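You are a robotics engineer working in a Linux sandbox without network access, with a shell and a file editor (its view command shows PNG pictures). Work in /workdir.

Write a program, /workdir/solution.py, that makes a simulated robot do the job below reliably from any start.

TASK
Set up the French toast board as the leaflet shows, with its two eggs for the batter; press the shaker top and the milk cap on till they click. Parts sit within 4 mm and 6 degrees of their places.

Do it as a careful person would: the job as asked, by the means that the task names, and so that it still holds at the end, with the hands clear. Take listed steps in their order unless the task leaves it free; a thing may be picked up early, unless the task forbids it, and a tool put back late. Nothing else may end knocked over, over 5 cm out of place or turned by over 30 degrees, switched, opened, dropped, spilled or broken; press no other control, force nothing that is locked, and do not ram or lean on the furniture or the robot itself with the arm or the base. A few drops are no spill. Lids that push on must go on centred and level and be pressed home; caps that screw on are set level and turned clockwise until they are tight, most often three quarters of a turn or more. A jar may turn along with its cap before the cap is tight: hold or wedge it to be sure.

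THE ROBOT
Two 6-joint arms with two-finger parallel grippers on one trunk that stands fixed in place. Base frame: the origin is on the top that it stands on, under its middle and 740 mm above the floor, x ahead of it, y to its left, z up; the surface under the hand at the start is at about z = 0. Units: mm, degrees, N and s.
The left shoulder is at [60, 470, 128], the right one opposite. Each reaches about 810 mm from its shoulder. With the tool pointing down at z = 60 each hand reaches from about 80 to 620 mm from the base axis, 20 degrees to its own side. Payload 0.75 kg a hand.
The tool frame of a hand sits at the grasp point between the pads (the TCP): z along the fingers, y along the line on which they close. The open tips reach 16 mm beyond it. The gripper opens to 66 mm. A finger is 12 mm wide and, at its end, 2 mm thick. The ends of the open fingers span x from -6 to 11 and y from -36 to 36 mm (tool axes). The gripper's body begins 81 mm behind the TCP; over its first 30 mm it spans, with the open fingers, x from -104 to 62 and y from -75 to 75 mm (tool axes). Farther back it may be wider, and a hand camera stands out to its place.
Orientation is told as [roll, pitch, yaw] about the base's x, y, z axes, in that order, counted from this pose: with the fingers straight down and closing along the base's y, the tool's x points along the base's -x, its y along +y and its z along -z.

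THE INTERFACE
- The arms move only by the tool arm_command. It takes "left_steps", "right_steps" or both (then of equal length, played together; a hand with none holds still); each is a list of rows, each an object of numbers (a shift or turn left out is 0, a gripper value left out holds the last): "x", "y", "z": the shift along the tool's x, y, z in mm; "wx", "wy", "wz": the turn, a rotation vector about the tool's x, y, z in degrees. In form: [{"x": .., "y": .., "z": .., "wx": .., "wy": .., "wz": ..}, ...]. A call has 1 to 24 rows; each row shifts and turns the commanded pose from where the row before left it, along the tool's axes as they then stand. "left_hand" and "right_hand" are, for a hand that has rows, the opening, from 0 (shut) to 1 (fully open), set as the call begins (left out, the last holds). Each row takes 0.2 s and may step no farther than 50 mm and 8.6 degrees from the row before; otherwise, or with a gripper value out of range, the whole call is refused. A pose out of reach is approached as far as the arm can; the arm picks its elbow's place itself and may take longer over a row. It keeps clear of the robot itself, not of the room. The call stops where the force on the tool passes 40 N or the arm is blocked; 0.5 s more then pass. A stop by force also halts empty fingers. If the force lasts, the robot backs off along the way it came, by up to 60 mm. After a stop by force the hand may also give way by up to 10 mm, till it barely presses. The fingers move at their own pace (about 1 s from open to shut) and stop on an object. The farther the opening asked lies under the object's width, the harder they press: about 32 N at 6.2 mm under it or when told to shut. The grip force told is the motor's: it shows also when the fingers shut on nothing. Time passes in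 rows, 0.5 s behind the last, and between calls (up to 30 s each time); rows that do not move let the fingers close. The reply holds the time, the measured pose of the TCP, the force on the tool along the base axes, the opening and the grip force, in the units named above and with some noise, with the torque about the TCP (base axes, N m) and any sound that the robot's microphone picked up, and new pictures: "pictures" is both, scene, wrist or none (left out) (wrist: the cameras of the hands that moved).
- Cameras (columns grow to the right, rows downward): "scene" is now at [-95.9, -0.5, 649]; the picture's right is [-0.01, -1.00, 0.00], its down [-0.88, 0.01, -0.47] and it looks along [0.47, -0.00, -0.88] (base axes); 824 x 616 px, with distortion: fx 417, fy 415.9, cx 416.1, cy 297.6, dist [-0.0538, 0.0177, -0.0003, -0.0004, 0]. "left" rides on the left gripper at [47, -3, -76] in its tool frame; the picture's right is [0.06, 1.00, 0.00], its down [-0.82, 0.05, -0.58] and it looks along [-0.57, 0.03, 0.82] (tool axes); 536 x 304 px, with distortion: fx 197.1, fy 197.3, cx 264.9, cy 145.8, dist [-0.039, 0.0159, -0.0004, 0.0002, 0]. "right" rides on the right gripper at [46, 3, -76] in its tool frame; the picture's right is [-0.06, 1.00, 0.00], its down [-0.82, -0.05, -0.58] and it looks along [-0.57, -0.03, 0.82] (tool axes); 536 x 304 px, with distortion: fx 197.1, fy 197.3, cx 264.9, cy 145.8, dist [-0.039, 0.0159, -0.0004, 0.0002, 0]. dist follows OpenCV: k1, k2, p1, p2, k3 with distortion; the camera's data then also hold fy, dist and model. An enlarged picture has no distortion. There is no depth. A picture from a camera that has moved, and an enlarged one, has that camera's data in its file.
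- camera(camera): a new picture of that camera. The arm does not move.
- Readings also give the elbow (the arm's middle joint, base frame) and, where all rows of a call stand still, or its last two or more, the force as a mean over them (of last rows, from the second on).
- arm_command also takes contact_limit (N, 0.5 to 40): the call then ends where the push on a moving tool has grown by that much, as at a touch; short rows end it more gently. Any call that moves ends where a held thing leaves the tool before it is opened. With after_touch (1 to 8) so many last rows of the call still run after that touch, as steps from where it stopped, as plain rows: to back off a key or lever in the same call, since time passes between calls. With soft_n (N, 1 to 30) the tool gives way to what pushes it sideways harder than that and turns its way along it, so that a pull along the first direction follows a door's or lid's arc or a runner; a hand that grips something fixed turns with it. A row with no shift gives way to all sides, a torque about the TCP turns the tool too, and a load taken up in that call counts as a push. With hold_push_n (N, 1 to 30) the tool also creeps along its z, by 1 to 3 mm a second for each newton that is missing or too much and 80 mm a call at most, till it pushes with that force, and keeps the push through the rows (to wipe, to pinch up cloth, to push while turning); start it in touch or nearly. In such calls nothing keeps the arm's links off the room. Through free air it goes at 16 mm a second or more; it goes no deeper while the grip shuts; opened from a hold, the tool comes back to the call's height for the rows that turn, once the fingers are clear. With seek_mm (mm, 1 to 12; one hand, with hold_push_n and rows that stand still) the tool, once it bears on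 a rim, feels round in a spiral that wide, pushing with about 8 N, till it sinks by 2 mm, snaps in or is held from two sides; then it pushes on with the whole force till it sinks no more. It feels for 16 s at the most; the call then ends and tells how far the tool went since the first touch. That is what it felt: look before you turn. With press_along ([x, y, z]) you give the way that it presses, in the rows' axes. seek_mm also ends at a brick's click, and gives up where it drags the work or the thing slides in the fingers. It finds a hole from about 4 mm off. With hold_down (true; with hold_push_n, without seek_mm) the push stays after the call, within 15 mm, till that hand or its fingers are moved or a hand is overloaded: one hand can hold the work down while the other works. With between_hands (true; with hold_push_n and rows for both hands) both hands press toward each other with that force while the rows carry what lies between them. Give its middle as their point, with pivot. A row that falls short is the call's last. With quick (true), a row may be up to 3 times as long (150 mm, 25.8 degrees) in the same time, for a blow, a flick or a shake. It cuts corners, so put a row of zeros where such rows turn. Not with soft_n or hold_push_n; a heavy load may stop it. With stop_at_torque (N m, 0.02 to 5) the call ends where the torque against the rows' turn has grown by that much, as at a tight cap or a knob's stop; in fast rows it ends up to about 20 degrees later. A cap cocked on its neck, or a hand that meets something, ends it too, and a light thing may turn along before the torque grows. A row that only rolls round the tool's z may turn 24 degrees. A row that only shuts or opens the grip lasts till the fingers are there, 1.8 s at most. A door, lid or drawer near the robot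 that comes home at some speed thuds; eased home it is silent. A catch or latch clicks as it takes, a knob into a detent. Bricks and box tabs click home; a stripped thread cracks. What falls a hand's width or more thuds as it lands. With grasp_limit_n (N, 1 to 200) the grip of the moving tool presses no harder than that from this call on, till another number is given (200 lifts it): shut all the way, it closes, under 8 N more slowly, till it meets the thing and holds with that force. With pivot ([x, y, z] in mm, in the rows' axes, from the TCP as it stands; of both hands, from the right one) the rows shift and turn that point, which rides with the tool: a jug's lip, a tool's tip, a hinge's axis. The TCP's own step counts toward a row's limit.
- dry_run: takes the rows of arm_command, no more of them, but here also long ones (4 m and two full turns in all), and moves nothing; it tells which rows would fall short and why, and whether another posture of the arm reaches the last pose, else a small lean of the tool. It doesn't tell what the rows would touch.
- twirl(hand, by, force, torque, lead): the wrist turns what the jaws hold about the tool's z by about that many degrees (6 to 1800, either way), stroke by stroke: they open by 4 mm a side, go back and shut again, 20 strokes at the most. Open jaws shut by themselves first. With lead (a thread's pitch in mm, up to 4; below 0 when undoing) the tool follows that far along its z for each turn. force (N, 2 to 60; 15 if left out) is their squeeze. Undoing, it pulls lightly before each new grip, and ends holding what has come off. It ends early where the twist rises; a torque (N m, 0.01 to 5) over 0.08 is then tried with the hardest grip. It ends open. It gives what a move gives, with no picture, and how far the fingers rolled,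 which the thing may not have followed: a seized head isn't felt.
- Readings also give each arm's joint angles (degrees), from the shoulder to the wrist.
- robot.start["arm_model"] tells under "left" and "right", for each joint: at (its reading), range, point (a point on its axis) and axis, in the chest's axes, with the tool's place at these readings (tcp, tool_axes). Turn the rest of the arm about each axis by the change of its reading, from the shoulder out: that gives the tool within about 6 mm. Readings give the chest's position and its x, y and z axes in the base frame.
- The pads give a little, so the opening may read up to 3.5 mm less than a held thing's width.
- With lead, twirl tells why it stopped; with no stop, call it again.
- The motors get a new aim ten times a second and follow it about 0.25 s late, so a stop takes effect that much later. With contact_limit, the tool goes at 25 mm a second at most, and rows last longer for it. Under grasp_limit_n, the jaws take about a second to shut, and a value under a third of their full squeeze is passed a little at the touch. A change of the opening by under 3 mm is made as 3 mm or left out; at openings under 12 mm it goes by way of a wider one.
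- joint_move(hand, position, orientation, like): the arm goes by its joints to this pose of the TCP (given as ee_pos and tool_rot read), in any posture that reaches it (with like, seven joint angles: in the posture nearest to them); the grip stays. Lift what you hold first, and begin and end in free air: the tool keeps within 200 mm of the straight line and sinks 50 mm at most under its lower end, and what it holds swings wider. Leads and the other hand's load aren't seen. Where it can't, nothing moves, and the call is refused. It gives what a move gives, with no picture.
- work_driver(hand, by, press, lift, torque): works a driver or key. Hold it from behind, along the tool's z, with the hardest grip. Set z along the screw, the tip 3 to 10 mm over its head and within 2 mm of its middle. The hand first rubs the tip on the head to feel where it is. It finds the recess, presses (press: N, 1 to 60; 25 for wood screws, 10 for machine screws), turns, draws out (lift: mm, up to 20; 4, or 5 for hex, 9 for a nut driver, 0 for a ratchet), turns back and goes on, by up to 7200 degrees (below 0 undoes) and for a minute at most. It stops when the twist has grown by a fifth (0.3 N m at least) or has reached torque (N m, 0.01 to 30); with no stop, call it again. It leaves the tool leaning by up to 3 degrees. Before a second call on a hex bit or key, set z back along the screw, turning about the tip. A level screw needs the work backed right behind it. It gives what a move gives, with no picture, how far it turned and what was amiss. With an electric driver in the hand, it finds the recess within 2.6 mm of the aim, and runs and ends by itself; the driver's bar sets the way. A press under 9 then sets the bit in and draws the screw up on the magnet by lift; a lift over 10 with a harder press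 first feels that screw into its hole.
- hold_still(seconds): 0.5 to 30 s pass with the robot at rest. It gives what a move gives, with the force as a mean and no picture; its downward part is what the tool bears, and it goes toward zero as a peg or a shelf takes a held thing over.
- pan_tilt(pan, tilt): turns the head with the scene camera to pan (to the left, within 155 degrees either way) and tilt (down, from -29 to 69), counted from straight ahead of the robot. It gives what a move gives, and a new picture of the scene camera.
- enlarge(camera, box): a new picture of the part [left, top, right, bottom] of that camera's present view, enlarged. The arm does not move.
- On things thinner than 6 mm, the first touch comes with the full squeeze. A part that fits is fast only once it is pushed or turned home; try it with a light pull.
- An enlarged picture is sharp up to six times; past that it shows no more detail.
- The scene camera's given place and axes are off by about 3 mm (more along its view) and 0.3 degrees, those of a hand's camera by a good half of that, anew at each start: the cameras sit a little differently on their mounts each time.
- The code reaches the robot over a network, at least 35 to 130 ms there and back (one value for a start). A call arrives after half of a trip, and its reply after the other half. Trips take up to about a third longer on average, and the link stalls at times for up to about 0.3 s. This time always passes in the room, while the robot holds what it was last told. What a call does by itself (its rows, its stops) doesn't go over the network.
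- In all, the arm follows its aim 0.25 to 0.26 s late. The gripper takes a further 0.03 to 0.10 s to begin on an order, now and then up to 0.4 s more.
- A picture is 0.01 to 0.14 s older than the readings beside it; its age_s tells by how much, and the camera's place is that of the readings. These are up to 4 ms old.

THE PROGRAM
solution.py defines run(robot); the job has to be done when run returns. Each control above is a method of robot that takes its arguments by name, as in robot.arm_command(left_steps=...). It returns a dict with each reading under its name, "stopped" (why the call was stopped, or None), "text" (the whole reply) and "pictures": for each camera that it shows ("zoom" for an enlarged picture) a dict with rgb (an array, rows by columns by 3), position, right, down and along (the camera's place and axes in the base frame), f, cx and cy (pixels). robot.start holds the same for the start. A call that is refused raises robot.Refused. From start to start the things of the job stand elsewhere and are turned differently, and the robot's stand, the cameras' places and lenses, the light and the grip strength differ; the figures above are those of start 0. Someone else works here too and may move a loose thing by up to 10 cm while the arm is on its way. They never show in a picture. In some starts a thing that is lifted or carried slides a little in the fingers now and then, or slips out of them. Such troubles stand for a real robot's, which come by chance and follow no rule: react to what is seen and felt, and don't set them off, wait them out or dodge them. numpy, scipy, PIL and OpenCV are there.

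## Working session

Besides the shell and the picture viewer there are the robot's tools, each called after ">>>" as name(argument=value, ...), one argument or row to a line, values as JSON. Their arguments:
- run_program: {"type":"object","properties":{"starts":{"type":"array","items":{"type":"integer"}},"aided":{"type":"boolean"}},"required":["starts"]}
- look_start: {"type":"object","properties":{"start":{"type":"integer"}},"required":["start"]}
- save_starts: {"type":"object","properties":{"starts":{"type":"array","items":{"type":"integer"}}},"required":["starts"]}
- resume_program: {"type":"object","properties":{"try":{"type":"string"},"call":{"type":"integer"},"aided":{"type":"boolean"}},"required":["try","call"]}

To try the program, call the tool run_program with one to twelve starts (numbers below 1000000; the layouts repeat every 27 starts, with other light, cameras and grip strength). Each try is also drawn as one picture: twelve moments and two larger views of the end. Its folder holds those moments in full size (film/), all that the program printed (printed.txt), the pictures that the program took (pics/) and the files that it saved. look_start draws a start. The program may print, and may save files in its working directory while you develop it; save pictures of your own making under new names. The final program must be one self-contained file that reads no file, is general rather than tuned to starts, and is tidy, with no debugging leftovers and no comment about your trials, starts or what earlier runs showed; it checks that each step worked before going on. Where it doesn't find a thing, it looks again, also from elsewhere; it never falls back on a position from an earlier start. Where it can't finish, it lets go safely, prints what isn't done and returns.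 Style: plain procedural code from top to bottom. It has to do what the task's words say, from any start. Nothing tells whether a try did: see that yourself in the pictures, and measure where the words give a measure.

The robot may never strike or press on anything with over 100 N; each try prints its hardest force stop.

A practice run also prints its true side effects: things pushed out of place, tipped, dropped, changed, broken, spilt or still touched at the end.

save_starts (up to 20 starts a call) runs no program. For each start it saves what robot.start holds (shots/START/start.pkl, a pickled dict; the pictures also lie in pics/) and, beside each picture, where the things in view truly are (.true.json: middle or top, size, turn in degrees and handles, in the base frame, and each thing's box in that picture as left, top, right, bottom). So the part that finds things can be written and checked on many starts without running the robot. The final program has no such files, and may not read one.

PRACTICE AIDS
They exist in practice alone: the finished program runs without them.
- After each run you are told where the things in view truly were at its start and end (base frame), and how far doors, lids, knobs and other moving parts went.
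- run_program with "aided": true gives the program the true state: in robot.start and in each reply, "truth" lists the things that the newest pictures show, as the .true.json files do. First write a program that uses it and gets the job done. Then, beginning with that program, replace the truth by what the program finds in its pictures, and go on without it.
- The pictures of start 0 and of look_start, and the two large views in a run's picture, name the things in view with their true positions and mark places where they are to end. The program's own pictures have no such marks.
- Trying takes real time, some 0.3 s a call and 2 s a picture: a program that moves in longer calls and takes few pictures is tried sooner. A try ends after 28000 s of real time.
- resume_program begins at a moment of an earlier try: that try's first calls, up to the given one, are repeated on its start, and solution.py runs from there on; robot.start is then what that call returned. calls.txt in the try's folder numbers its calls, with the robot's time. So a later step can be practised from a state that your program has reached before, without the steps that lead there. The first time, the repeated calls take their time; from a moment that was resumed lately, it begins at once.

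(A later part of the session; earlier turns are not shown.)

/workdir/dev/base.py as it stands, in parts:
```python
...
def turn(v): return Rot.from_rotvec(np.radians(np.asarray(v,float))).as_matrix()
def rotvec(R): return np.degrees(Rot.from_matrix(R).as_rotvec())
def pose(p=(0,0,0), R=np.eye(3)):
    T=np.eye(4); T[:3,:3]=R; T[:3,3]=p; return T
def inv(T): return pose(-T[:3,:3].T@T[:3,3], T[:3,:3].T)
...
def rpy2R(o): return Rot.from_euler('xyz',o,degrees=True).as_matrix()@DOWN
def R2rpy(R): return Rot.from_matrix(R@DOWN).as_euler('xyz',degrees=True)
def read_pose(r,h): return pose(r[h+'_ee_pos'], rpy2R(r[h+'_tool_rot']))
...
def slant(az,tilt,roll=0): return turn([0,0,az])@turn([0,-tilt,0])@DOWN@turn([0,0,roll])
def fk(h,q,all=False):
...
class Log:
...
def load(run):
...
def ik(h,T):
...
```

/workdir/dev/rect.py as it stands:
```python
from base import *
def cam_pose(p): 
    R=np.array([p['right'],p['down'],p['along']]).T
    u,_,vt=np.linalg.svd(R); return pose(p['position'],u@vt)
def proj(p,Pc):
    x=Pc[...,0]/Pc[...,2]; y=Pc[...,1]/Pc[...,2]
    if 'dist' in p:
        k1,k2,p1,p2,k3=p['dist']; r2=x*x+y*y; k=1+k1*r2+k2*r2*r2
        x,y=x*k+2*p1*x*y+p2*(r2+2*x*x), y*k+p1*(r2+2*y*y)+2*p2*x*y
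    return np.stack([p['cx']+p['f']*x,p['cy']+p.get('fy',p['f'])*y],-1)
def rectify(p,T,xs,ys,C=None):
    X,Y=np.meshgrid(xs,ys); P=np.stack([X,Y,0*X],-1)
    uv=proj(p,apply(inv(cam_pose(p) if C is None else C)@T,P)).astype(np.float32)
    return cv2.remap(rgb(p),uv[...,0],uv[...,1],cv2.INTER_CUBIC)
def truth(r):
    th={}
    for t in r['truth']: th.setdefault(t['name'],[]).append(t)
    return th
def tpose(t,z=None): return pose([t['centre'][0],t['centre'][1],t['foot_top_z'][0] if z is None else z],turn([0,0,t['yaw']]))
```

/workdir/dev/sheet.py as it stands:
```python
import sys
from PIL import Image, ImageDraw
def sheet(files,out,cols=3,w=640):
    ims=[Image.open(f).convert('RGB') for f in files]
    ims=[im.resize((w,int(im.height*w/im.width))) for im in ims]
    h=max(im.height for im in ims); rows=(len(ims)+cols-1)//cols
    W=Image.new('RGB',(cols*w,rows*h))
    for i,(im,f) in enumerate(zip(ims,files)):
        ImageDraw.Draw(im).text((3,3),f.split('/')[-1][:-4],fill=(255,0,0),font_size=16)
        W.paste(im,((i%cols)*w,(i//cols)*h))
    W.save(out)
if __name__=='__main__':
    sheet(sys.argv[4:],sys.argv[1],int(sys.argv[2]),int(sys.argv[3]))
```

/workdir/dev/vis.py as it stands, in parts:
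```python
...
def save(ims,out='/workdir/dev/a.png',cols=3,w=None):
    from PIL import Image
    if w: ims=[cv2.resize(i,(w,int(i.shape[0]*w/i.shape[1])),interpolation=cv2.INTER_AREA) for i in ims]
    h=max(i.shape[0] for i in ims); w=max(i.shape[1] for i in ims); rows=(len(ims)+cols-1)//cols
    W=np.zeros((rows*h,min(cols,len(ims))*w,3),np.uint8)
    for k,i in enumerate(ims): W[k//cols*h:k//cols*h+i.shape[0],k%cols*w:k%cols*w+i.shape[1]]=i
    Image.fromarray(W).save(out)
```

>>> run_program(
  starts=[6],
  aided=true,
)

```text
start 6: the program ran to its end; ended at 174 s after 180 calls; force stops 0; side effects: none; picture: runs/007_start6/film.png
truly, at the start (base frame, mm): station board middle [330.0, 51.0, 36.0], turned -89.0 degrees; dipping tub middle [443.0, 397.0, 42.0], turned -99.0 degrees; dipping tub middle [476.0, -327.0, 42.0], turned -85.0 degrees; white egg middle [338.0, 459.0, 32.0], turned -99.0 degrees; white egg middle [324.0, 370.0, 32.0], turned -99.0 degrees; small milk bottle middle [353.0, -270.0, 59.0], turned -85.0 degrees; square cinnamon shaker middle [359.0, -344.0, 44.0], turned -85.0 degrees; vanilla bottle middle [366.0, -412.0, 49.0], turned -85.0 degrees; beating fork middle [253.0, 426.0, 18.0], turned 171.0 degrees; milk bottle cap middle [85.0, -249.0, 6.0], turned 171.0 degrees; shaker top middle [163.0, -247.0, 8.0], turned -28.0 degrees; milk and spice tray middle [389.0, -335.0, 6.0], turned -85.0 degrees; french toast board leaflet middle [631.0, 35.0, 133.0], turned -91.0 degrees; egg tray middle [356.0, 410.0, 8.0], turned -99.0 degrees
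truly, at the end (base frame, mm): station board middle [330.0, 51.0, 36.0], turned -89.0 degrees; dipping tub middle [443.0, 397.0, 42.0], turned -99.0 degrees; dipping tub middle [476.0, -327.0, 42.0], turned -85.0 degrees; white egg middle [338.0, 459.0, 32.0], turned -99.0 degrees; white egg middle [324.0, 370.0, 32.0], turned -99.0 degrees; small milk bottle middle [353.0, -270.0, 59.0], turned -85.0 degrees; square cinnamon shaker middle [359.0, -344.0, 44.0], turned -85.0 degrees; vanilla bottle middle [366.0, -412.0, 49.0], turned -85.0 degrees; beating fork middle [253.0, 426.0, 18.0], turned 171.0 degrees; milk bottle cap middle [85.0, -249.0, 6.0], turned 171.0 degrees; shaker top middle [163.0, -247.0, 8.0], turned -28.0 degrees; milk and spice tray middle [389.0, -335.0, 6.0], turned -85.0 degrees; egg tray middle [356.0, 410.0, 8.0], turned -99.0 degrees; yellow napkin middle [136.0, 799.0, 24.0], its own corners [[103.0, 829.0, 1.0], [124.0, 681.0, 5.0], [165.0, 825.0, 59.0], [144.0, 923.0, -11.0]], 22% lying open
gap: 66.0
left_grasp_force: 0.0
left_joint angles: [-32.8, -35.7, 0.0, 116.1, 0.0, 100.6, -33.0]
left_elbow: [-47.0, 400.9, 406.1]
right_ee_pos: [147.9, -283.6, 142.8]
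right_tool_rot: [-0.8, 1.4, 30.1]
right_wrist_force: [-0.2, -0.1, -1.1]
right_mean force: [-0.36, 0.3, -1.63]
right_wrist_torque: [-0.05, -0.01, -0.07]
right_finger_gap: 40.0
right_grasp_force: 0.0
right_joint angles: [64.7, -25.8, 0.0, 131.6, 0.1, 75.9, 34.5]
right_elbow: [26.9, -540.0, 424.0]
right joints allow a turn about the tool's z of: [140.0, -210.0]
chest position: [0.1, -0.1, 128.1]
chest axes: [[1.0, 0.0, 0.0], [0.0, 1.0, 0.0], [0.0, 0.0, 1.0]]
head pan, tilt: [-0.1, 54.9]
hardest press of base, trunk or arm so f
time: 173.3
left_ee_pos: [199.3, 559.9, 257.2]
left_tool_rot: [-0.5, 0.7, -0.2]
left_wrist_force: [0.0, -1.4, -0.6]
left_mean force: [0.14, 0.41, 0.13]
left_wrist_torque: [0.04, -0.03, -0.02]
left_finger_gap: 66.0
left_grasp_force: 0.0
left_joint angles: [-32.8, -35.7, 0.0, 116.1, 0.0, 100.6, -33.0]
left_elbow: [-47.0, 400.9, 406.1]
right_ee_pos: [148.6, -283.5, 143.9]
right_tool_rot: [-0.8, 1.0, 30.1]
right_wrist_force: [0.4, -0.7, -0.8]
right_mean force: [0.16, 0.31, -1.12]
right_wrist_torque: [-0.02, 0.02, -0.02]
right_finger_gap: 20.0
right_grasp_force: 0.1
right_joint angles: [64.7, -26.0, 0.0, 131.6, 0.0, 75.7, 34.5]
right_elbow: [27.0, -541.2, 423.9]
right joints allow a turn about the tool's z of: [140.0, -210.0]
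chest position: [0.1, -0.1, 128.1]
chest axes: [[1.0, 0.0, 0.0], [0.0, 1.0, 0.0], [0.0, 0.0, 1.0]]
head pan, tilt: [-0.1, 54.9]
hardest press of base, trunk or arm so fa
time: 174.4
left_ee_pos: [199.3, 559.9, 257.2]
left_tool_rot: [-0.5, 0.7, -0.2]
left_wrist_force: [-0.4, -1.0, -0.4]
left_mean force: [0.32, 0.28, -0.16]
left_wrist_torque: [0.02, 0.0, 0.01]
left_finger_gap: 66.0
left_grasp_force: 0.1
left_joint angles: [-32.8, -35.7, 0.0, 116.1, 0.0, 100.6, -33.0]
left_elbow: [-47.0, 400.9, 406.1]
right_ee_pos: [148.5, -283.5, 144.0]
right_tool_rot: [-0.8, 1.0, 30.1]
right_wrist_force: [-1.5, -1.2, -1.2]
right_mean force: [-0.26, -0.9, -1.13]
right_wrist_torque: [0.02, 0.02, -0.01]
right_finger_gap: 0.0
right_grasp_force: 26.1
right_joint angles: [64.7, -26.0, 0.0, 131.5, -0.1, 75.8, 34.5]
right_elbow: [27.0, -541.2, 423.9]
right joints allow a turn about the tool's z of: [140.0, -210.0]
chest position: [0.1, -0.1, 128.1]
chest axes: [[1.0, 0.0, 0.0], [0.0, 1.0, 0.0], [0.0, 0.0, 1.0]]
head pan, tilt: [-0.1, 54.9]
hardest press of base, trunk or arm so f
```

```bash
cd /workdir; head -96 runs/007_start6/printed.txt | cut -c1-110; ls runs/007_start6/pics/*.png | xargs -n1 basename | tr '\n' ' '
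```

```text
arrive 76.8 [ 0.1 -4.1  9.1] [1.1  1.   0.09] [-1.6, -3.4, -1.6] None
hold 78.5 [ 0.3 -3.7  9.1] [ 1.2   0.8  -0.01] [-1.4, -2.9, 0.0] None
zero 79.3 [ 0.4 -3.6  9.1] [ 1.2   0.8  -0.01] [-2.2, -2.6, -1.1] None
zero 80.1 [ 0.5 -3.5  9.1] [ 1.1   0.8  -0.01] [-0.7, -3.1, 0.2] None
x1 81.0 [ 0.5 -3.4  9. ] [ 1.1   0.8  -0.01] [-2.3, -3.3, -0.7] None
x1 81.9 [ 1.  -3.   9.1] [ 1.1   0.8  -0.01] [-0.4, 0.3, -0.5] None
x1 82.7 [ 1.5 -1.9  9.2] [ 1.    0.7  -0.01] [0.8, 1.2, 1.6] None
x1 83.5 [ 1.8 -1.8  9.3] [ 1.1   0.7  -0.01] [1.3, 2.0, 0.4] None
x-1 84.3 [ 2.  -1.7  9.4] [ 1.1   0.8  -0.01] [-0.1, 0.9, 1.1] None
x-1 85.1 [ 2.3 -2.   9.2] [ 1.1   0.8  -0.01] [0.4, -1.3, -0.2] None
x-1 85.9 [ 2.4 -2.   9.2] [ 1.1   0.8  -0.01] [0.3, -1.1, 0.4] None
x-1 86.7 [ 2.4 -2.   9.3] [ 1.1   0.8  -0.01] [-1.7, -1.9, 0.2] None
y1 87.5 [ 2.4 -2.1  9.2] [ 1.2   0.8  -0.01] [-2.4, -3.7, -0.9] None
y1 88.3 [ 2.1 -1.6  9.2] [ 1.2   0.8  -0.01] [-3.0, -4.6, -1.4] None
y1 89.2 [ 1.4 -0.6  9.2] [ 1.2   0.8  -0.01] [-2.3, -4.0, -1.3] None
y1 90.0 [0.6 0.6 9.7] [ 1.2   0.8  -0.01] [-2.7, -5.6, -1.3] None
y-1 90.8 [0.5 0.7 9.7] [ 1.2   0.8  -0.01] [-0.1, -2.5, 0.3] None
y-1 91.6 [0.3 1.1 9.8] [ 1.1   0.7  -0.01] [-0.4, 0.3, 1.1] None
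y-1 92.4 [ 0.4  1.  10. ] [ 1.1   0.8  -0.01] [1.6, 2.4, 1.6] None
y-1 93.2 [ 0.8  0.6 11.9] [ 1.3   0.9  -0.01] [0.6, 3.6, 0.8] None
z1 94.1 [ 0.7  0.4 12.6] [ 1.3   0.9  -0.01] [1.9, 2.3, 0.7] None
z1 94.9 [ 0.8  0.2 13.7] [ 1.3   0.9  -0.01] [2.6, 4.3, 0.6] None
z1 95.7 [ 1.1 -0.1 15.2] [ 1.3   0.9  -0.01] [1.7, 3.2, 1.4] None
z1 96.5 [ 0.9  0.1 15.2] [ 1.2   0.8  -0.01] [2.1, 3.2, 1.1] None
z-1 97.3 [ 1.5 -0.6 16.2] [ 1.4   0.9  -0.01] [0.6, 0.3, -0.2] None
z-1 98.1 [ 1.7 -1.  16.1] [ 1.5   1.   -0.01] [1.2, -0.1, -0.2] None
z-1 98.9 [ 1.9 -1.7 15.8] [1.7  1.1  0.08] [-1.4, -1.3, -2.2] None
z-1 99.7 [ 2.  -1.8 15.6] [1.8  1.2  0.08] [0.1, -0.3, -0.5] None
down 102.3 [ 1.8 -0.6 36.6] [ 0.8  0.5 -0. ] [1.2, 1.8, 1.4] None
zero 103.6 [ 1.8 -0.7 36.8] [ 0.8  0.6 -0. ] [0.3, 1.6, 0.3] None
up 106.2 [ 2.8 -3.1 17.8] [2.   1.3  0.08] [-1.6, -0.8, -2.1] None
arrive 110.0 [-12.65   4.     8.71] [-0.34 -2.    0.55] [-2.3, -3.9, -0.7] None
hold 111.6 [-12.34   3.79   8.7 ] [-0.34 -2.    0.55] [-1.8, -4.1, -0.4] None
zero 112.4 [-12.24   3.65   8.66] [-0.28 -2.    0.47] [-1.4, -4.3, -0.5] None
zero 113.2 [-12.17   3.61   8.71] [-0.28 -2.    0.47] [-1.0, -3.6, 0.2] None
x1 114.0 [-11.1    3.45   8.7 ] [-0.28 -1.8   0.47] [-1.1, -5.7, -1.8] None
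x1 114.8 [-9.5   3.17  8.47] [-0.28 -1.8   0.47] [-2.4, -5.2, -0.1] None
x1 115.6 [-8.97  3.04  8.27] [-0.28 -1.8   0.47] [-2.1, -5.8, 0.0] None
x1 116.4 [-8.13  3.38  8.71] [-0.28 -1.9   0.47] [-2.9, -5.5, -1.0] None
x-1 117.3 [-7.76  3.12  8.76] [-0.28 -1.8   0.47] [-0.4, -1.6, 0.0] None
x-1 118.1 [-6.87  2.7   9.12] [-0.12 -1.5   0.39] [0.4, 1.1, 0.3] None
x-1 118.9 [-7.56  2.69  9.59] [-0.12 -1.5   0.39] [1.1, 2.1, 0.9] None
x-1 119.7 [-10.26   2.54  11.49] [-0.22 -1.8   0.39] [0.9, 2.4, 0.7] None
y1 120.5 [-10.49   2.49  11.56] [-0.22 -1.8   0.39] [1.0, 2.5, 0.3] None
y1 121.3 [-11.28   2.3   11.68] [-0.15 -1.9   0.31] [0.1, 4.1, 0.9] None
y1 122.1 [-11.48   2.11  11.78] [-0.09 -1.9   0.23] [1.5, 3.5, 0.9] None
y1 122.9 [-11.61   1.93  11.8 ] [-0.03 -1.9   0.16] [0.2, 1.2, 1.0] None
y-1 123.7 [-11.64   2.02  11.9 ] [-0.03 -1.9   0.16] [1.3, 2.2, 0.6] None
y-1 124.6 [-11.87   2.16  12.1 ] [-0.03 -1.9   0.16] [0.4, 2.4, 0.9] None
y-1 125.4 [-11.97   2.29  12.15] [-0.06 -1.9   0.08] [-0.3, 0.7, -0.1] None
y-1 126.2 [-12.01   2.42  12.12] [-0.1 -1.9 -0. ] [1.0, 1.5, 0.3] None
z1 127.0 [-12.01   2.42  12.12] [-0.1 -1.9 -0. ] [-0.3, -0.5, 0.9] None
z1 127.8 [-11.94   2.38  12.18] [-0.1 -1.9 -0. ] [0.6, 0.3, 0.4] None
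z1 128.6 [-11.94   2.38  12.18] [-0.14 -1.9  -0.08] [-1.0, -1.9, -0.1] None
z1 129.4 [-12.48   2.25  12.9 ] [-0.14 -2.   -0.08] [-1.8, -4.6, -0.2] None
z-1 130.3 [-12.41   2.2   12.95] [-0.14 -2.   -0.08] [-0.7, -3.0, -0.3] None
z-1 131.1 [-12.41   2.2   12.95] [-0.14 -2.   -0.08] [-0.7, -3.5, -0.7] None
z-1 131.9 [-12.44   2.11  12.93] [-0.14 -2.   -0.08] [0.4, 0.2, -0.4] None
z-1 132.7 [-12.44   2.11  12.93] [-0.14 -2.   -0.08] [1.8, 2.9, 0.7] None
down 134.1 [-12.34   1.98  15.1 ] [-0.14 -2.   -0.08] [1.9, 3.7, 0.0] stopped in row 3 (right hand): the force
zero 135.3 [-12.5    1.93  15.1 ] [-0.14 -2.   -0.08] [1.3, 2.6, 0.2] None
up 137.9 [-15.36   3.32  -8.98] [-0.24 -2.5  -0.08] [1.7, 6.1, 0.0] None
arrive 141.4 [0.31 0.87 2.8 ] [ 0.3  0.4 -0.9] [1.5, 2.4, 0.1] None
hold 143.0 [0.59 0.57 3.  ] [ 0.4  0.5 -0.8] [1.2, 1.2, 1.3] None
zero 143.8 [1.04 0.6  2.8 ] [ 0.4  0.6 -0.7] [0.8, 1.8, 0.2] None
zero 144.7 [1.09 0.51 2.9 ] [ 0.4  0.6 -0.7] [0.4, 1.4, 0.4] None
x1 145.4 [1.14 0.43 2.9 ] [ 0.5  0.6 -0.7] [0.8, 2.0, -0.1] None
x1 146.3 [1.33 0.3  2.8 ] [ 0.4  0.6 -0.5] [1.0, 2.0, 0.0] None
x1 147.1 [ 2.63 -0.56  2.4 ] [ 0.4  0.6 -0.3] [1.9, 2.0, 0.7] None
x1 147.9 [ 3.95 -0.84  3.3 ] [ 0.5  0.7 -0.1] [1.0, 1.8, 1.4] None
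x-1 148.7 [ 4.08 -0.87  3.5 ] [ 0.5  0.7 -0.2] [1.0, 2.3, 0.6] None
x-1 149.5 [ 4.03 -0.79  3.5 ] [ 0.5  0.7 -0.2] [-0.1, -0.2, -0.1] None
x-1 150.4 [ 4.03 -0.79  3.5 ] [ 0.5  0.7 -0.2] [-1.6, 0.1, 0.2] None
x-1 151.2 [ 3.86 -0.89  3.7 ] [ 0.6  0.8 -0.1] [-1.6, -1.2, -0.3] None
y1 152.0 [ 3.64 -0.9   4.  ] [ 0.6  0.8 -0.1] [-0.6, -2.2, -0.9] None
y1 152.9 [ 3.34 -0.38  4.6 ] [ 0.7   0.9  -0.11] [-0.5, -1.8, -0.9] None
y1 153.7 [ 3.24 -0.21  4.6 ] [ 0.7   0.9  -0.11] [-0.8, -1.4, -1.3] None
y1 154.5 [3.67 0.85 4.8 ] [ 0.7   1.   -0.21] [0.1, -3.0, -0.9] None
y-1 155.4 [3.48 0.97 4.8 ] [ 0.7   1.   -0.21] [-1.3, -1.5, -2.3] None
y-1 156.2 [3.43 1.06 4.7 ] [ 0.7   0.9  -0.21] [-1.0, -0.1, -0.4] None
y-1 157.0 [3.   0.81 4.7 ] [ 0.7   0.9  -0.11] [-0.8, 1.5, -1.8] None
y-1 158.0 [ 2.4  -0.35  4.3 ] [ 0.7   1.   -0.11] [0.4, 0.9, -0.7] None
z1 158.8 [ 2.21 -0.23  4.3 ] [ 0.6  0.9 -0.1] [-0.6, 1.5, 0.9] None
z1 159.6 [1.5 0.4 4.3] [ 0.5  0.7 -0.1] [-0.9, 0.6, 0.6] None
z1 160.4 [0.99 0.69 4.4 ] [ 0.4  0.6 -0.1] [-0.5, 2.5, 0.6] None
z1 161.2 [1.6  0.23 5.6 ] [ 0.4  0.6 -0.1] [0.6, 1.7, 1.2] None
z-1 162.0 [1.65 0.14 5.7 ] [ 0.4  0.6 -0.1] [0.0, 0.9, 0.7] None
z-1 162.8 [1.65 0.14 5.7 ] [ 0.4  0.6 -0.1] [-0.9, -0.3, 0.8] None
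z-1 163.6 [ 2.55 -0.61  5.7 ] [ 0.6  0.9 -0.1] [-1.0, 1.6, -0.4] None
z-1 164.4 [ 2.65 -0.78  5.6 ] [ 0.7   0.9  -0.11] [0.1, 0.6, -0.9] None
down 167.1 [ 1.    0.46 31.2 ] [ 0.2  0.3 -0.2] [0.4, -0.3, 1.3] None
zero 168.3 [ 1.19  0.34 31.6 ] [ 0.2  0.4 -0.2] [0.0, 0.2, 1.1] None
up 170.9 [ 3.84 -2.05  7.5 ] [ 1.    1.4  -0.11] [-0.5, 0.9, -1.9] None
time: 172.1
left_ee_pos: [199.3, 559.9, 257.2]
left_tool_rot: [-0.5, 0.7, -0.2]
000_left.png 000_right.png 000_scene.png 003_scene.png 004_zoom.png 005_zoom.png 006_zoom.png 007_zoom.png 008_zoom.png 009_zoom.png 010_zoom.png 011_zoom.png 012_zoom.png 013_zoom.png 014_zoom.png 019_right.png 020_zoom.png 026_right.png 027_zoom.png 033_right.png 034_zoom.png 040_right.png 041_zoom.png 047_right.png 048_zoom.png 055_left.png 056_zoom.png 062_left.png 063_zoom.png 069_left.png 070_zoom.png 076_left.png 077_zoom.png 083_left.png 084_zoom.png 089_zoom.png 091_zoom.png 093_zoom.png 096_zoom.png 204_right.png 205_right.png 206_right.png 
```

```bash
cd /workdir/dev; cat > jointlog.py <<'EOF'
from base import *
def qmeas(r,h):
    return ik(h,read_pose(r,h))
def track(L,h):
    C=None; out=[]
    for n,name,kw,r in L:
        if name=='joint_move' and kw['hand']==h: C=pose(kw['position'],rpy2R(kw['orientation']))
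        elif name=='arm_command' and kw.get(h+'_steps'):
            for w in kw[h+'_steps']: C=C@pose([w.get(k,0) for k in 'xyz'],turn([w.get(k,0) for k in ('wx','wy','wz')]))
        elif name!='hold_still' or C is None: continue
        out.append((n,name,r['time'],ik(h,C),qmeas(r,h),np.array(r[h+'_wrist_force']),np.array(r[h+'_wrist_torque'])))
    return out
if __name__=='__main__':
    L=load('/workdir/runs/007_start6'); o=track(L,'right')
    k=[i for i,x in enumerate(o) if x[1]=='arm_command'][0]-2
    for x in o[k:k+31]: print(x[0],x[1][:4],'cmd',x[3]-o[k][3],'meas',x[4]-o[k][3],'err',x[4]-x[3])
    print(L[-1][3]['text'][-500:])
    print([r['text'][:200] for n,name,kw,r in L if r['stopped']], [r['stopped'] for n,name,kw,r in L if r['stopped']], L[-1][3].keys())
EOF
python3 jointlog.py
```

```text
85 join cmd [0. 0. 0. 0. 0. 0.] meas [-0.35  0.52  0.9   0.22  0.05 -0.27] err [-0.35  0.52  0.9   0.22  0.05 -0.27]
86 hold cmd [0. 0. 0. 0. 0. 0.] meas [-0.21  0.55  0.85  0.    0.04 -0.22] err [-0.21  0.55  0.85  0.    0.04 -0.22]
87 arm_ cmd [0. 0. 0. 0. 0. 0.] meas [-0.19  0.56  0.84  0.    0.05 -0.2 ] err [-0.19  0.56  0.84  0.    0.05 -0.2 ]
88 arm_ cmd [0. 0. 0. 0. 0. 0.] meas [-0.2   0.5   0.94  0.06 -0.08 -0.21] err [-0.2   0.5   0.94  0.06 -0.08 -0.21]
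89 arm_ cmd [ 0.1  -0.13  0.21 -0.   -0.08  0.1 ] meas [-0.19  0.51  0.89  0.06 -0.05 -0.21] err [-0.29  0.64  0.69  0.06  0.04 -0.3 ]
90 arm_ cmd [ 0.2  -0.25  0.41  0.   -0.16  0.2 ] meas [-0.12  0.53  0.89  0.06 -0.05 -0.13] err [-0.32  0.78  0.47  0.06  0.11 -0.33]
91 arm_ cmd [ 0.29 -0.38  0.62 -0.   -0.24  0.29] meas [ 0.01  0.57  0.84  0.03 -0.19  0.  ] err [-0.28  0.94  0.23  0.03  0.05 -0.29]
92 arm_ cmd [ 0.39 -0.5   0.82  0.   -0.32  0.39] meas [ 0.07  0.61  0.78 -0.02 -0.09  0.06] err [-0.32  1.12 -0.04 -0.02  0.23 -0.33]
93 arm_ cmd [ 0.29 -0.38  0.62 -0.   -0.24  0.29] meas [ 0.06  0.65  0.73  0.06 -0.03  0.05] err [-0.23  1.03  0.12  0.06  0.21 -0.25]
94 arm_ cmd [ 0.2  -0.25  0.41  0.   -0.16  0.2 ] meas [ 0.07  0.56  0.86  0.06 -0.06  0.06] err [-0.13  0.81  0.45  0.06  0.1  -0.14]
95 arm_ cmd [ 0.1  -0.13  0.21 -0.   -0.08  0.1 ] meas [ 0.08  0.54  0.88  0.07 -0.06  0.07] err [-0.02  0.67  0.67  0.07  0.02 -0.03]
96 arm_ cmd [0. 0. 0. 0. 0. 0.] meas [ 0.08  0.55  0.89  0.07 -0.08  0.07] err [ 0.08  0.55  0.89  0.07 -0.08  0.07]
97 arm_ cmd [ 0.06  0.19 -0.32  0.    0.12  0.06] meas [0.1  0.59 0.8  0.01 0.05 0.09] err [ 0.03  0.4   1.12  0.01 -0.07  0.02]
98 arm_ cmd [ 0.13  0.39 -0.63  0.    0.25  0.13] meas [0.1  0.72 0.58 0.01 0.14 0.09] err [-0.03  0.34  1.22  0.01 -0.11 -0.04]
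99 arm_ cmd [ 0.19  0.58 -0.95  0.    0.37  0.19] meas [0.09 1.   0.12 0.01 0.32 0.08] err [-0.1   0.42  1.08  0.01 -0.06 -0.11]
100 arm_ cmd [ 0.26  0.78 -1.27 -0.    0.5   0.26] meas [ 0.09  1.34 -0.34  0.01  0.44  0.08] err [-0.16  0.57  0.93  0.01 -0.06 -0.17]
101 arm_ cmd [ 0.19  0.58 -0.95  0.    0.37  0.19] meas [ 0.09  1.37 -0.4   0.01  0.47  0.08] err [-0.1   0.79  0.56  0.01  0.09 -0.11]
102 arm_ cmd [ 0.13  0.39 -0.63  0.    0.25  0.13] meas [ 0.11  1.37 -0.37 -0.02  0.31  0.1 ] err [-0.02  0.98  0.26 -0.02  0.06 -0.03]
103 arm_ cmd [ 0.06  0.19 -0.32  0.    0.12  0.06] meas [ 0.08  1.38 -0.36  0.06  0.33  0.06] err [ 0.01  1.19 -0.04  0.06  0.21  0.  ]
104 arm_ cmd [0. 0. 0. 0. 0. 0.] meas [ 0.1   1.47 -0.13  0.04  0.24  0.09] err [ 0.1   1.47 -0.13  0.04  0.24  0.09]
105 arm_ cmd [ 0.    0.01  0.17  0.   -0.18  0.  ] meas [0.08 1.45 0.03 0.04 0.1  0.07] err [ 0.08  1.44 -0.14  0.04  0.28  0.07]
106 arm_ cmd [ 0.    0.03  0.34  0.   -0.37  0.  ] meas [ 0.08  1.43  0.29  0.04 -0.13  0.06] err [ 0.08  1.4  -0.05  0.04  0.23  0.06]
107 arm_ cmd [ 0.    0.04  0.51  0.   -0.55  0.  ] meas [ 0.09  1.36  0.68  0.04 -0.46  0.07] err [0.09 1.32 0.18 0.04 0.09 0.07]
108 arm_ cmd [ 0.    0.06  0.67  0.   -0.73  0.  ] meas [ 0.09  1.31  0.76  0.01 -0.63  0.08] err [0.09 1.26 0.09 0.01 0.1  0.08]
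109 arm_ cmd [ 0.    0.04  0.51  0.   -0.55  0.  ] meas [ 0.11  1.3   0.97 -0.02 -0.61  0.1 ] err [ 0.11  1.26  0.46 -0.02 -0.06  0.1 ]
110 arm_ cmd [ 0.    0.03  0.34  0.   -0.37  0.  ] meas [ 0.1   1.31  0.94  0.01 -0.45  0.08] err [ 0.1   1.28  0.6   0.01 -0.08  0.08]
111 arm_ cmd [ 0.    0.01  0.17  0.   -0.18  0.  ] meas [ 0.08  1.32  0.87 -0.01 -0.17  0.17] err [ 0.08  1.31  0.7  -0.01  0.02  0.17]
112 arm_ cmd [0. 0. 0. 0. 0. 0.] meas [0.07 1.4  0.71 0.02 0.06 0.15] err [0.07 1.4  0.71 0.02 0.06 0.15]
113 arm_ cmd [ 0.    0.69  4.63  0.   -5.32  0.  ] meas [ 0.15  1.3   4.89 -0.02 -5.25  0.15] err [ 0.15  0.61  0.26 -0.02  0.07  0.15]
114 arm_ cmd [ 0.    0.69  4.63  0.   -5.32  0.  ] meas [ 0.11  1.33  4.88  0.06 -5.22  0.09] err [0.11 0.64 0.25 0.06 0.1  0.09]
115 arm_ cmd [0. 0. 0. 0. 0. 0.] meas [ 0.08  1.28  1.34 -0.01 -0.23  0.16] err [ 0.08  1.28  1.34 -0.01 -0.23  0.16]
-1.5, -1.2, -1.2]
right_mean force: [-0.26, -0.9, -1.13]
right_wrist_torque: [0.02, 0.02, -0.01]
right_finger_gap: 0.0
right_grasp_force: 26.1
right_joint angles: [64.7, -26.0, 0.0, 131.5, -0.1, 75.8, 34.5]
right_elbow: [27.0, -541.2, 423.9]
right joints allow a turn about the tool's z of: [140.0, -210.0]
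chest position: [0.1, -0.1, 128.1]
chest axes: [[1.0, 0.0, 0.0], [0.0, 1.0, 0.0], [0.0, 0.0, 1.0]]
head pan, tilt: [-0.1, 54.9]
hardest press of base, trunk or arm so far: 64 N
stops so far: 10
['time: 9.1\nleft_ee_pos: [200.3, 559.6, 257.4]\nleft_tool_rot: [-0.4, 0.6, -0.2]\nleft_wrist_force: [0.1, 1.0, -0.7]\nleft_wrist_torque: [0.02, 0.0, -0.03]\nleft_finger_gap: 66.0\nleft_grasp_force: 0.0\nleft_', 'time: 13.1\nleft_ee_pos: [200.3, 559.5, 257.4]\nleft_tool_rot: [-0.4, 0.6, -0.2]\nleft_wrist_force: [-0.8, 0.2, 0.0]\nleft_wrist_torque: [0.01, 0.0, 0.0]\nleft_finger_gap: 66.0\nleft_grasp_force: 0.1\nleft_j', 'time: 18.8\nleft_ee_pos: [200.3, 559.5, 257.4]\nleft_tool_rot: [-0.4, 0.6, -0.2]\nleft_wrist_force: [-0.2, 0.5, -0.1]\nleft_wrist_torque: [0.04, 0.02, 0.01]\nleft_finger_gap: 66.0\nleft_grasp_force: 0.0\nlef', 'time: 19.9\nleft_ee_pos: [200.3, 559.4, 257.4]\nleft_tool_rot: [-0.4, 0.6, -0.2]\nleft_wrist_force: [-0.5, 0.7, 0.3]\nleft_wrist_torque: [0.0, -0.03, 0.01]\nleft_finger_gap: 66.0\nleft_grasp_force: 0.2\nleft', 'time: 25.2\nleft_ee_pos: [200.3, 559.4, 257.4]\nleft_tool_rot: [-0.4, 0.6, -0.2]\nleft_wrist_force: [0.3, 0.7, -0.1]\nleft_wrist_torque: [0.01, 0.02, 0.01]\nleft_finger_gap: 66.0\nleft_grasp_force: 0.0\nleft', 'time: 26.4\nleft_ee_pos: [200.3, 559.4, 257.4]\nleft_tool_rot: [-0.4, 0.6, -0.2]\nleft_wrist_force: [-0.7, 0.5, 0.7]\nleft_wrist_torque: [0.0, 0.01, 0.0]\nleft_finger_gap: 66.0\nleft_grasp_force: 0.0\nleft_j', 'time: 28.9\nleft_ee_pos: [200.3, 559.4, 257.4]\nleft_tool_rot: [-0.4, 0.6, -0.2]\nleft_wrist_force: [0.8, 0.2, 0.4]\nleft_wrist_torque: [0.01, 0.04, 0.01]\nleft_finger_gap: 66.0\nleft_grasp_force: 0.1\nleft_', 'time: 30.1\nleft_ee_pos: [200.3, 559.4, 257.4]\nleft_tool_rot: [-0.4, 0.6, -0.2]\nleft_wrist_force: [0.0, 0.4, -0.1]\nleft_wrist_torque: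 [0.01, -0.01, 0.0]\nleft_finger_gap: 66.0\nleft_grasp_force: 0.0\nleft', 'time: 31.4\nleft_ee_pos: [200.2, 559.4, 257.4]\nleft_tool_rot: [-0.4, 0.6, -0.2]\nleft_wrist_force: [0.0, 0.0, 0.4]\nleft_wrist_torque: [-0.02, 0.0, 0.03]\nleft_finger_gap: 66.0\nleft_grasp_force: 0.0\nleft_', 'time: 33.9\nleft_ee_pos: [200.3, 559.3, 257.4]\nleft_tool_rot: [-0.4, 0.6, -0.2]\nleft_wrist_force: [0.2, 0.4, 0.3]\nleft_wrist_torque: [0.01, 0.01, -0.01]\nleft_finger_gap: 66.0\nleft_grasp_force: 0.1\nleft', 'time: 134.1\nleft_ee_pos: [199.3, 559.9, 257.1]\nleft_tool_rot: [-0.5, 0.7, -0.3]\nleft_wrist_force: [0.6, -0.3, 0.1]\nleft_wrist_torque: [0.0, 0.0, 0.0]\nleft_finger_gap: 66.0\nleft_grasp_force: 0.1\nleft_j'] ['stopped (right hand): the arm was blocked (upper arm on something outside); the commanded pose is now the measured one', 'stopped (right hand): the arm was blocked (upper arm on something outside); the commanded pose is now the measured one', 'stopped (right hand): the arm was blocked (upper arm on something outside); the commanded pose is now the measured one', 'stopped (right hand): the arm was blocked; the commanded pose is now the measured one', 'stopped (right hand): the arm was blocked (upper arm on something outside); the commanded pose is now the measured one', 'stopped (right hand): the arm was blocked; the commanded pose is now the measured one', 'stopped (right hand): the arm was blocked (upper arm on something outside); the commanded pose is now the measured one', 'stopped (right hand): the arm was blocked (upper arm on something outside); the commanded pose is now the measured one', 'stopped (right hand): the arm was blocked (upper arm on something outside); the commanded pose is now the measured one', 'stopped (right hand): the arm was blocked (upper arm on something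 outside); the commanded pose is now the measured one', "stopped in row 3 (right hand): the force on the tool changed by as much as was asked; the commanded pose now lies on the row's line, as far along as the tool got"] dict_keys(['stopped', 'text', 'time', 'left_ee_pos', 'left_tool_rot', 'left_wrist_force', 'left_mean force', 'left_wrist_torque', 'left_finger_gap', 'left_grasp_force', 'left_joint angles', 'left_elbow', 'right_ee_pos', 'right_tool_rot', 'right_wrist_force', 'right_mean force', 'right_wrist_torque', 'right_finger_gap', 'right_grasp_force', 'right_joint angles', 'right_elbow', "right joints allow a turn about the tool's z of", 'chest position', 'chest axes', 'head pan, tilt', 'hardest press of base, trunk or arm so far', 'stops so far', 'truth', 'pictures'])
```

```bash
cd /workdir/dev; rm -f a.png; python3 - <<'EOF'
from base import *
L=load('/workdir/runs/007_start6')
for n,name,kw,r in L[:60]:
    if name=='joint_move' and kw['hand']=='right': print(n,np.array(kw['position']).round(),np.array(kw['like']).round(),'->',r['right_ee_pos'],r['right_elbow'],bool(r['stopped']),r.get('hardest press of base, trunk or arm so far'))
from sheet import sheet
R='/workdir/runs/007_start6/pics/'
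sheet([R+x+'.png' for x in '003_scene 089_zoom 091_zoom 093_zoom 096_zoom 206_right'.split()],'a.png',3,640)
EOF
```

```text
2 [ 250. -480.  300.] [ -3. -30.   0. 104.  -0. 106.  -3.] -> [252.3, -478.8, 297.5] [-34.0, -465.8, 418.9] False None
15 [ 289. -293.  244.] [ 53. -38.   0. 131. -30.  51.  44.] -> [296.5, -313.2, 237.0] [-27.9, -570.0, 403.0] True 33 N
16 [ 289. -293.  124.] [ 53. -30.   0. 150. -51.  30.  72.] -> [290.0, -295.1, 123.3] [2.1, -547.1, 417.9] False 33 N
20 [ 289. -293.  244.] [ 53. -38.   0. 131. -30.  51.  44.] -> [292.7, -293.8, 217.0] [-15.9, -569.9, 407.0] True 48 N
21 [ 287. -344.  225.] [ 52. -38.   0. 133. -35.  63.  62.] -> [285.0, -339.6, 206.5] [-15.9, -569.9, 407.0] False 48 N
22 [ 287. -344.  105.] [ 52. -29.   0. 151. -50.  42.  86.] -> [285.9, -343.6, 104.6] [2.8, -543.1, 420.0] False 48 N
26 [ 287. -344.  225.] [ 52. -38.   0. 133. -35.  63.  62.] -> [291.6, -343.7, 196.2] [-19.0, -570.1, 406.1] True 48 N
27 [ 298. -412.  229.] [ 31. -49.   0. 139. -27.  53.  40.] -> [294.7, -357.1, 196.5] [-32.0, -569.9, 402.1] True 48 N
28 [ 298. -412.  109.] [ 31. -41.   0. 159. -48.  29.  67.] -> [296.9, -411.2, 107.1] [-66.0, -547.1, 396.0] False 48 N
32 [ 298. -412.  229.] [ 31. -49.   0. 139. -27.  53.  40.] -> [296.8, -414.2, 218.7] [-100.1, -565.0, 370.8] False 48 N
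33 [ 144. -279.  181.] [ 72. -50.   0. 142.  -7.  58.  14.] -> [288.8, -398.4, 215.7] [-94.1, -573.2, 370.9] True 48 N
34 [ 144. -279.   61.] [ 72. -38.   0. 162. -13.  28.  21.] -> [284.8, -388.3, 192.2] [-88.8, -573.0, 375.0] True 48 N
38 [ 144. -279.  181.] [ 72. -50.   0. 142.  -7.  58.  14.] -> [272.4, -382.6, 182.2] [-88.8, -573.0, 375.0] True 64 N
39 [  66. -281.  179.] [113. -49.   0. 142. -25.  70.  58.] -> [270.1, -386.2, 179.8] [-88.8, -573.0, 375.0] True 64 N
40 [  66. -281.   59.] [113. -38.   0. 162. -36.  42.  77.] -> [269.6, -386.6, 171.7] [-86.8, -573.0, 376.1] True 64 N
44 [  66. -281.  179.] [113. -49.   0. 142. -25.  70.  58.] -> [268.6, -389.6, 171.6] [-86.8, -573.0, 376.1] True 64 N
45 [ 250. -480.  300.] [ -3. -30.   0. 104.  -0. 106.  -3.] -> [248.3, -479.2, 294.9] [-38.0, -465.0, 418.2] False 64 N
```

View /workdir/dev/a.png

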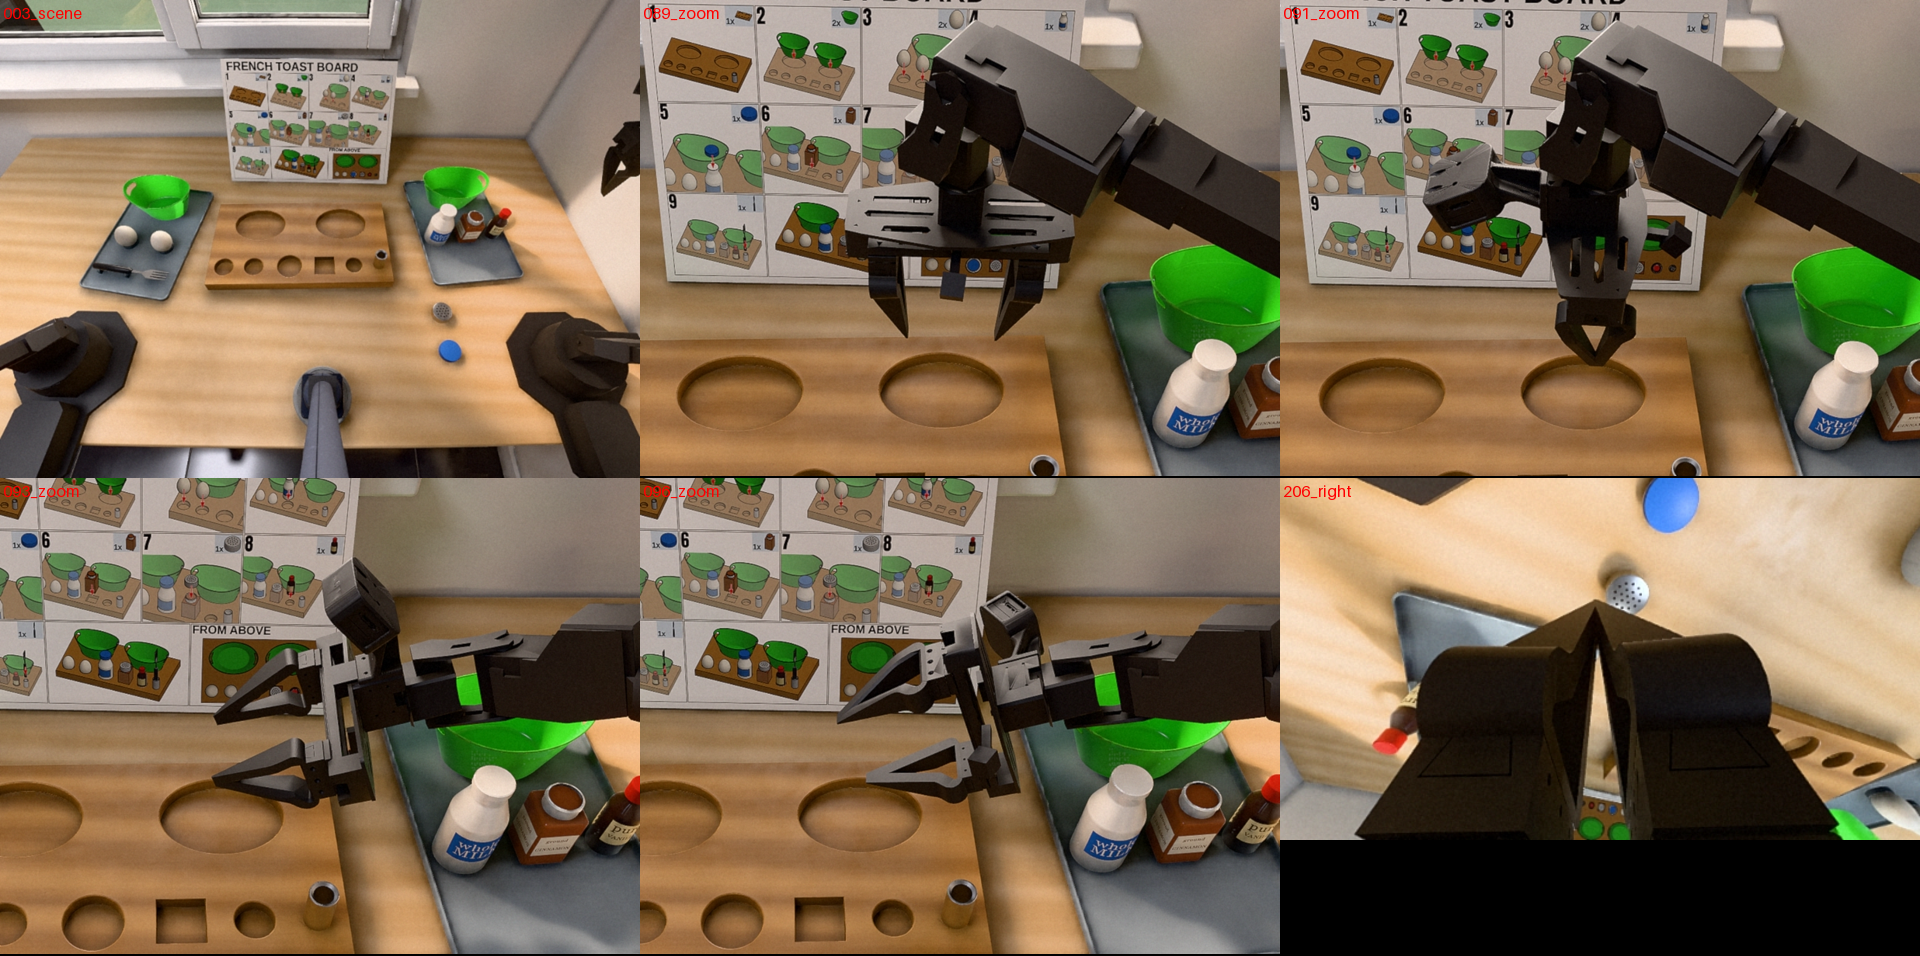

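```bash
cd /workdir; cat > solution.py <<'EOF'
import sys; sys.path.insert(0,'/workdir/dev')
from base import *
def row(A,B):
    D=inv(A)@B; return dict(zip(['x','y','z','wx','wy','wz'],map(float,np.r_[D[:3,3],rotvec(D[:3,:3])])))
def run(robot):
    robot=Log(robot)
    robot.joint_move(hand='left',position=[330,450,260],orientation=[0,0,0])
    h='right'
    for P,R in (([330,-60,170],slant(0,0)),([300,130,170],slant(65,40,180)),([250,-240,190],slant(30,0))):
        C=pose(P,R); q=ik(h,C)
        robot.joint_move(hand=h,position=P,orientation=list(R2rpy(R)),like=list(np.insert(q,2,0)))
        for k in range(3): robot.hold_still(seconds=3)
        for j in range(6):
            for d in [1]*5+[-1]*10+[1]*7+[0]*2+[-1]*2:
                q[j]+=d*0.3; N=fk(h,q); robot.arm_command(right_steps=[row(C,N),{},{}]); C=N
        for k in range(3): robot.hold_still(seconds=5)
EOF
```

```text
(no output)
```

>>> run_program(
  starts=[6,1],
)

```text
start 6: the program ran to its end; ended at 661 s after 490 calls; force stops 0; side effects: none; picture: runs/008_start6/film.png
truly, at the start (base frame, mm): station board middle [330.0, 51.0, 36.0], turned -89.0 degrees; dipping tub middle [443.0, 397.0, 42.0], turned -99.0 degrees; dipping tub middle [476.0, -327.0, 42.0], turned -85.0 degrees; white egg middle [338.0, 459.0, 32.0], turned -99.0 degrees; white egg middle [324.0, 370.0, 32.0], turned -99.0 degrees; small milk bottle middle [353.0, -270.0, 59.0], turned -85.0 degrees; square cinnamon shaker middle [359.0, -344.0, 44.0], turned -85.0 degrees; vanilla bottle middle [366.0, -412.0, 49.0], turned -85.0 degrees; beating fork middle [253.0, 426.0, 18.0], turned 171.0 degrees; milk bottle cap middle [85.0, -249.0, 6.0], turned 171.0 degrees; shaker top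 middle [163.0, -247.0, 8.0], turned -28.0 degrees; milk and spice tray middle [389.0, -335.0, 6.0], turned -85.0 degrees; french toast board leaflet middle [631.0, 35.0, 133.0], turned -91.0 degrees; egg tray middle [356.0, 410.0, 8.0], turned -99.0 degrees
truly, at the end (base frame, mm): station board middle [330.0, 51.0, 36.0], turned -89.0 degrees; dipping tub middle [443.0, 397.0, 42.0], turned -99.0 degrees; dipping tub middle [476.0, -327.0, 42.0], turned -85.0 degrees; white egg middle [338.0, 459.0, 32.0], turned -99.0 degrees; white egg middle [324.0, 370.0, 32.0], turned -99.0 degrees; small milk bottle middle [353.0, -270.0, 59.0], turned -85.0 degrees; square cinnamon shaker middle [359.0, -344.0, 44.0], turned -85.0 degrees; vanilla bottle middle [366.0, -412.0, 49.0], turned -85.0 degrees; beating fork middle [253.0, 426.0, 18.0], turned 171.0 degrees; milk bottle cap middle [85.0, -249.0, 6.0], turned 171.0 degrees; shaker top middle [163.0, -247.0, 8.0], turned -28.0 degrees; milk and spice tray middle [389.0, -335.0, 6.0], turned -85.0 degrees; egg tray middle [356.0, 410.0, 8.0], turned -99.0 degrees

start 1: the program ran to its end; ended at 652 s after 490 calls; force stops 0; side effects: none; picture: runs/008_start1/film.png
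truly, at the start (base frame, mm): station board middle [372.0, -11.0, 36.0], turned -97.0 degrees; dipping tub middle [467.0, 367.0, 42.0], turned -79.0 degrees; dipping tub middle [453.0, -345.0, 42.0], turned -90.0 degrees; white egg middle [347.0, 390.0, 32.0], turned -79.0 degrees; white egg middle [364.0, 302.0, 32.0], turned -79.0 degrees; small milk bottle middle [335.0, -277.0, 59.0], turned -90.0 degrees; square cinnamon shaker middle [335.0, -351.0, 44.0], turned -90.0 degrees; vanilla bottle middle [335.0, -419.0, 49.0], turned -90.0 degrees; beating fork middle [278.0, 331.0, 18.0], turned -169.0 degrees; milk bottle cap middle [270.0, -403.0, 10.0], turned -21.0 degrees; shaker top middle [114.0, -316.0, 8.0], turned 41.0 degrees; milk and spice tray middle [365.0, -345.0, 6.0], turned -90.0 degrees; egg tray middle [380.0, 350.0, 8.0], turned -79.0 degrees; french toast board leaflet middle [630.0, -10.0, 133.0], turned -90.0 degrees
truly, at the end (base frame, mm): station board middle [372.0, -11.0, 36.0], turned -97.0 degrees; dipping tub middle [467.0, 367.0, 42.0], turned -79.0 degrees; dipping tub middle [453.0, -345.0, 42.0], turned -90.0 degrees; white egg middle [347.0, 390.0, 32.0], turned -79.0 degrees; white egg middle [364.0, 302.0, 32.0], turned -79.0 degrees; small milk bottle middle [335.0, -277.0, 59.0], turned -90.0 degrees; square cinnamon shaker middle [335.0, -351.0, 44.0], turned -90.0 degrees; vanilla bottle middle [335.0, -419.0, 49.0], turned -90.0 degrees; beating fork middle [278.0, 331.0, 18.0], turned -169.0 degrees; milk bottle cap middle [270.0, -403.0, 10.0], turned -21.0 degrees; shaker top middle [114.0, -316.0, 8.0], turned 41.0 degrees; milk and spice tray middle [365.0, -345.0, 6.0], turned -90.0 degrees; egg tray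 middle [380.0, 350.0, 8.0], turned -79.0 degrees; yellow napkin middle [136.0, 749.0, 24.0], its own corners [[103.0, 779.0, 1.0], [124.0, 631.0, 5.0], [165.0, 775.0, 59.0], [144.0, 873.0, -11.0]], 22% lying open
```

```bash
cd /workdir/dev; rm -f a.png; cat > plot.py <<'EOF'
import numpy as np, cv2
COL=[(0,0,0),(220,0,0),(0,150,0),(0,0,255),(200,120,0),(160,0,160)]
def plot(series,title='',w=620,h=200,dots=False):
    im=np.full((h,w,3),255,np.uint8)
    xs=np.concatenate([s[0] for s in series]); ys=np.concatenate([s[1] for s in series])
    x0,x1,y0,y1=xs.min(),xs.max()+1e-9,ys.min(),ys.max()+1e-9
    X=lambda x:40+(x-x0)/(x1-x0)*(w-50); Y=lambda y:h-10-(y-y0)/(y1-y0)*(h-25)
    st=10**np.floor(np.log10((y1-y0)/2.5)); st*=2 if (y1-y0)/st>10 else 1
    for y in np.arange(np.ceil(y0/st)*st,y1,st):
        cv2.line(im,(40,int(Y(y))),(w,int(Y(y))),(220,220,220)); cv2.putText(im,'%g'%round(y,3),(0,int(Y(y))+4),0,.35,(0,0,0))
    for (x,y),c in zip(series,COL*5):
        p=np.c_[X(np.asarray(x)),Y(np.asarray(y))]
        if dots:
            for a in p: cv2.circle(im,(int(a[0]),int(a[1])),2,c,-1)
        else: cv2.polylines(im,[(p*16).astype(np.int32)],False,c,1,cv2.LINE_AA,4)
    cv2.putText(im,title+' x:%.3g..%.3g'%(x0,x1),(45,12),0,.45,(0,0,0)); return im
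EOF
python3 - <<'EOF'
from jointlog import *
from plot import *
from vis import save
L=load('/workdir/runs/008_start6'); o=track(L,'right')
st=[i for i,x in enumerate(o) if x[1]=='joint_move']+[len(o)]
ims=[]
for j in range(6):
    for a,b in zip(st,st[1:]):
        s=o[a:b]; t=np.array([x[2] for x in s]); c=np.array([x[3] for x in s]); m=np.array([x[4] for x in s])
        ims.append(plot([(t,c[:,j]-c[0,j]),(t,m[:,j]-c[0,j])],'joint %d q=%.0f'%(j,c[0,j])))
save(ims,cols=3)
print([r['stopped'] for n,name,kw,r in L if r['stopped']])
EOF
```

```text
[]
```

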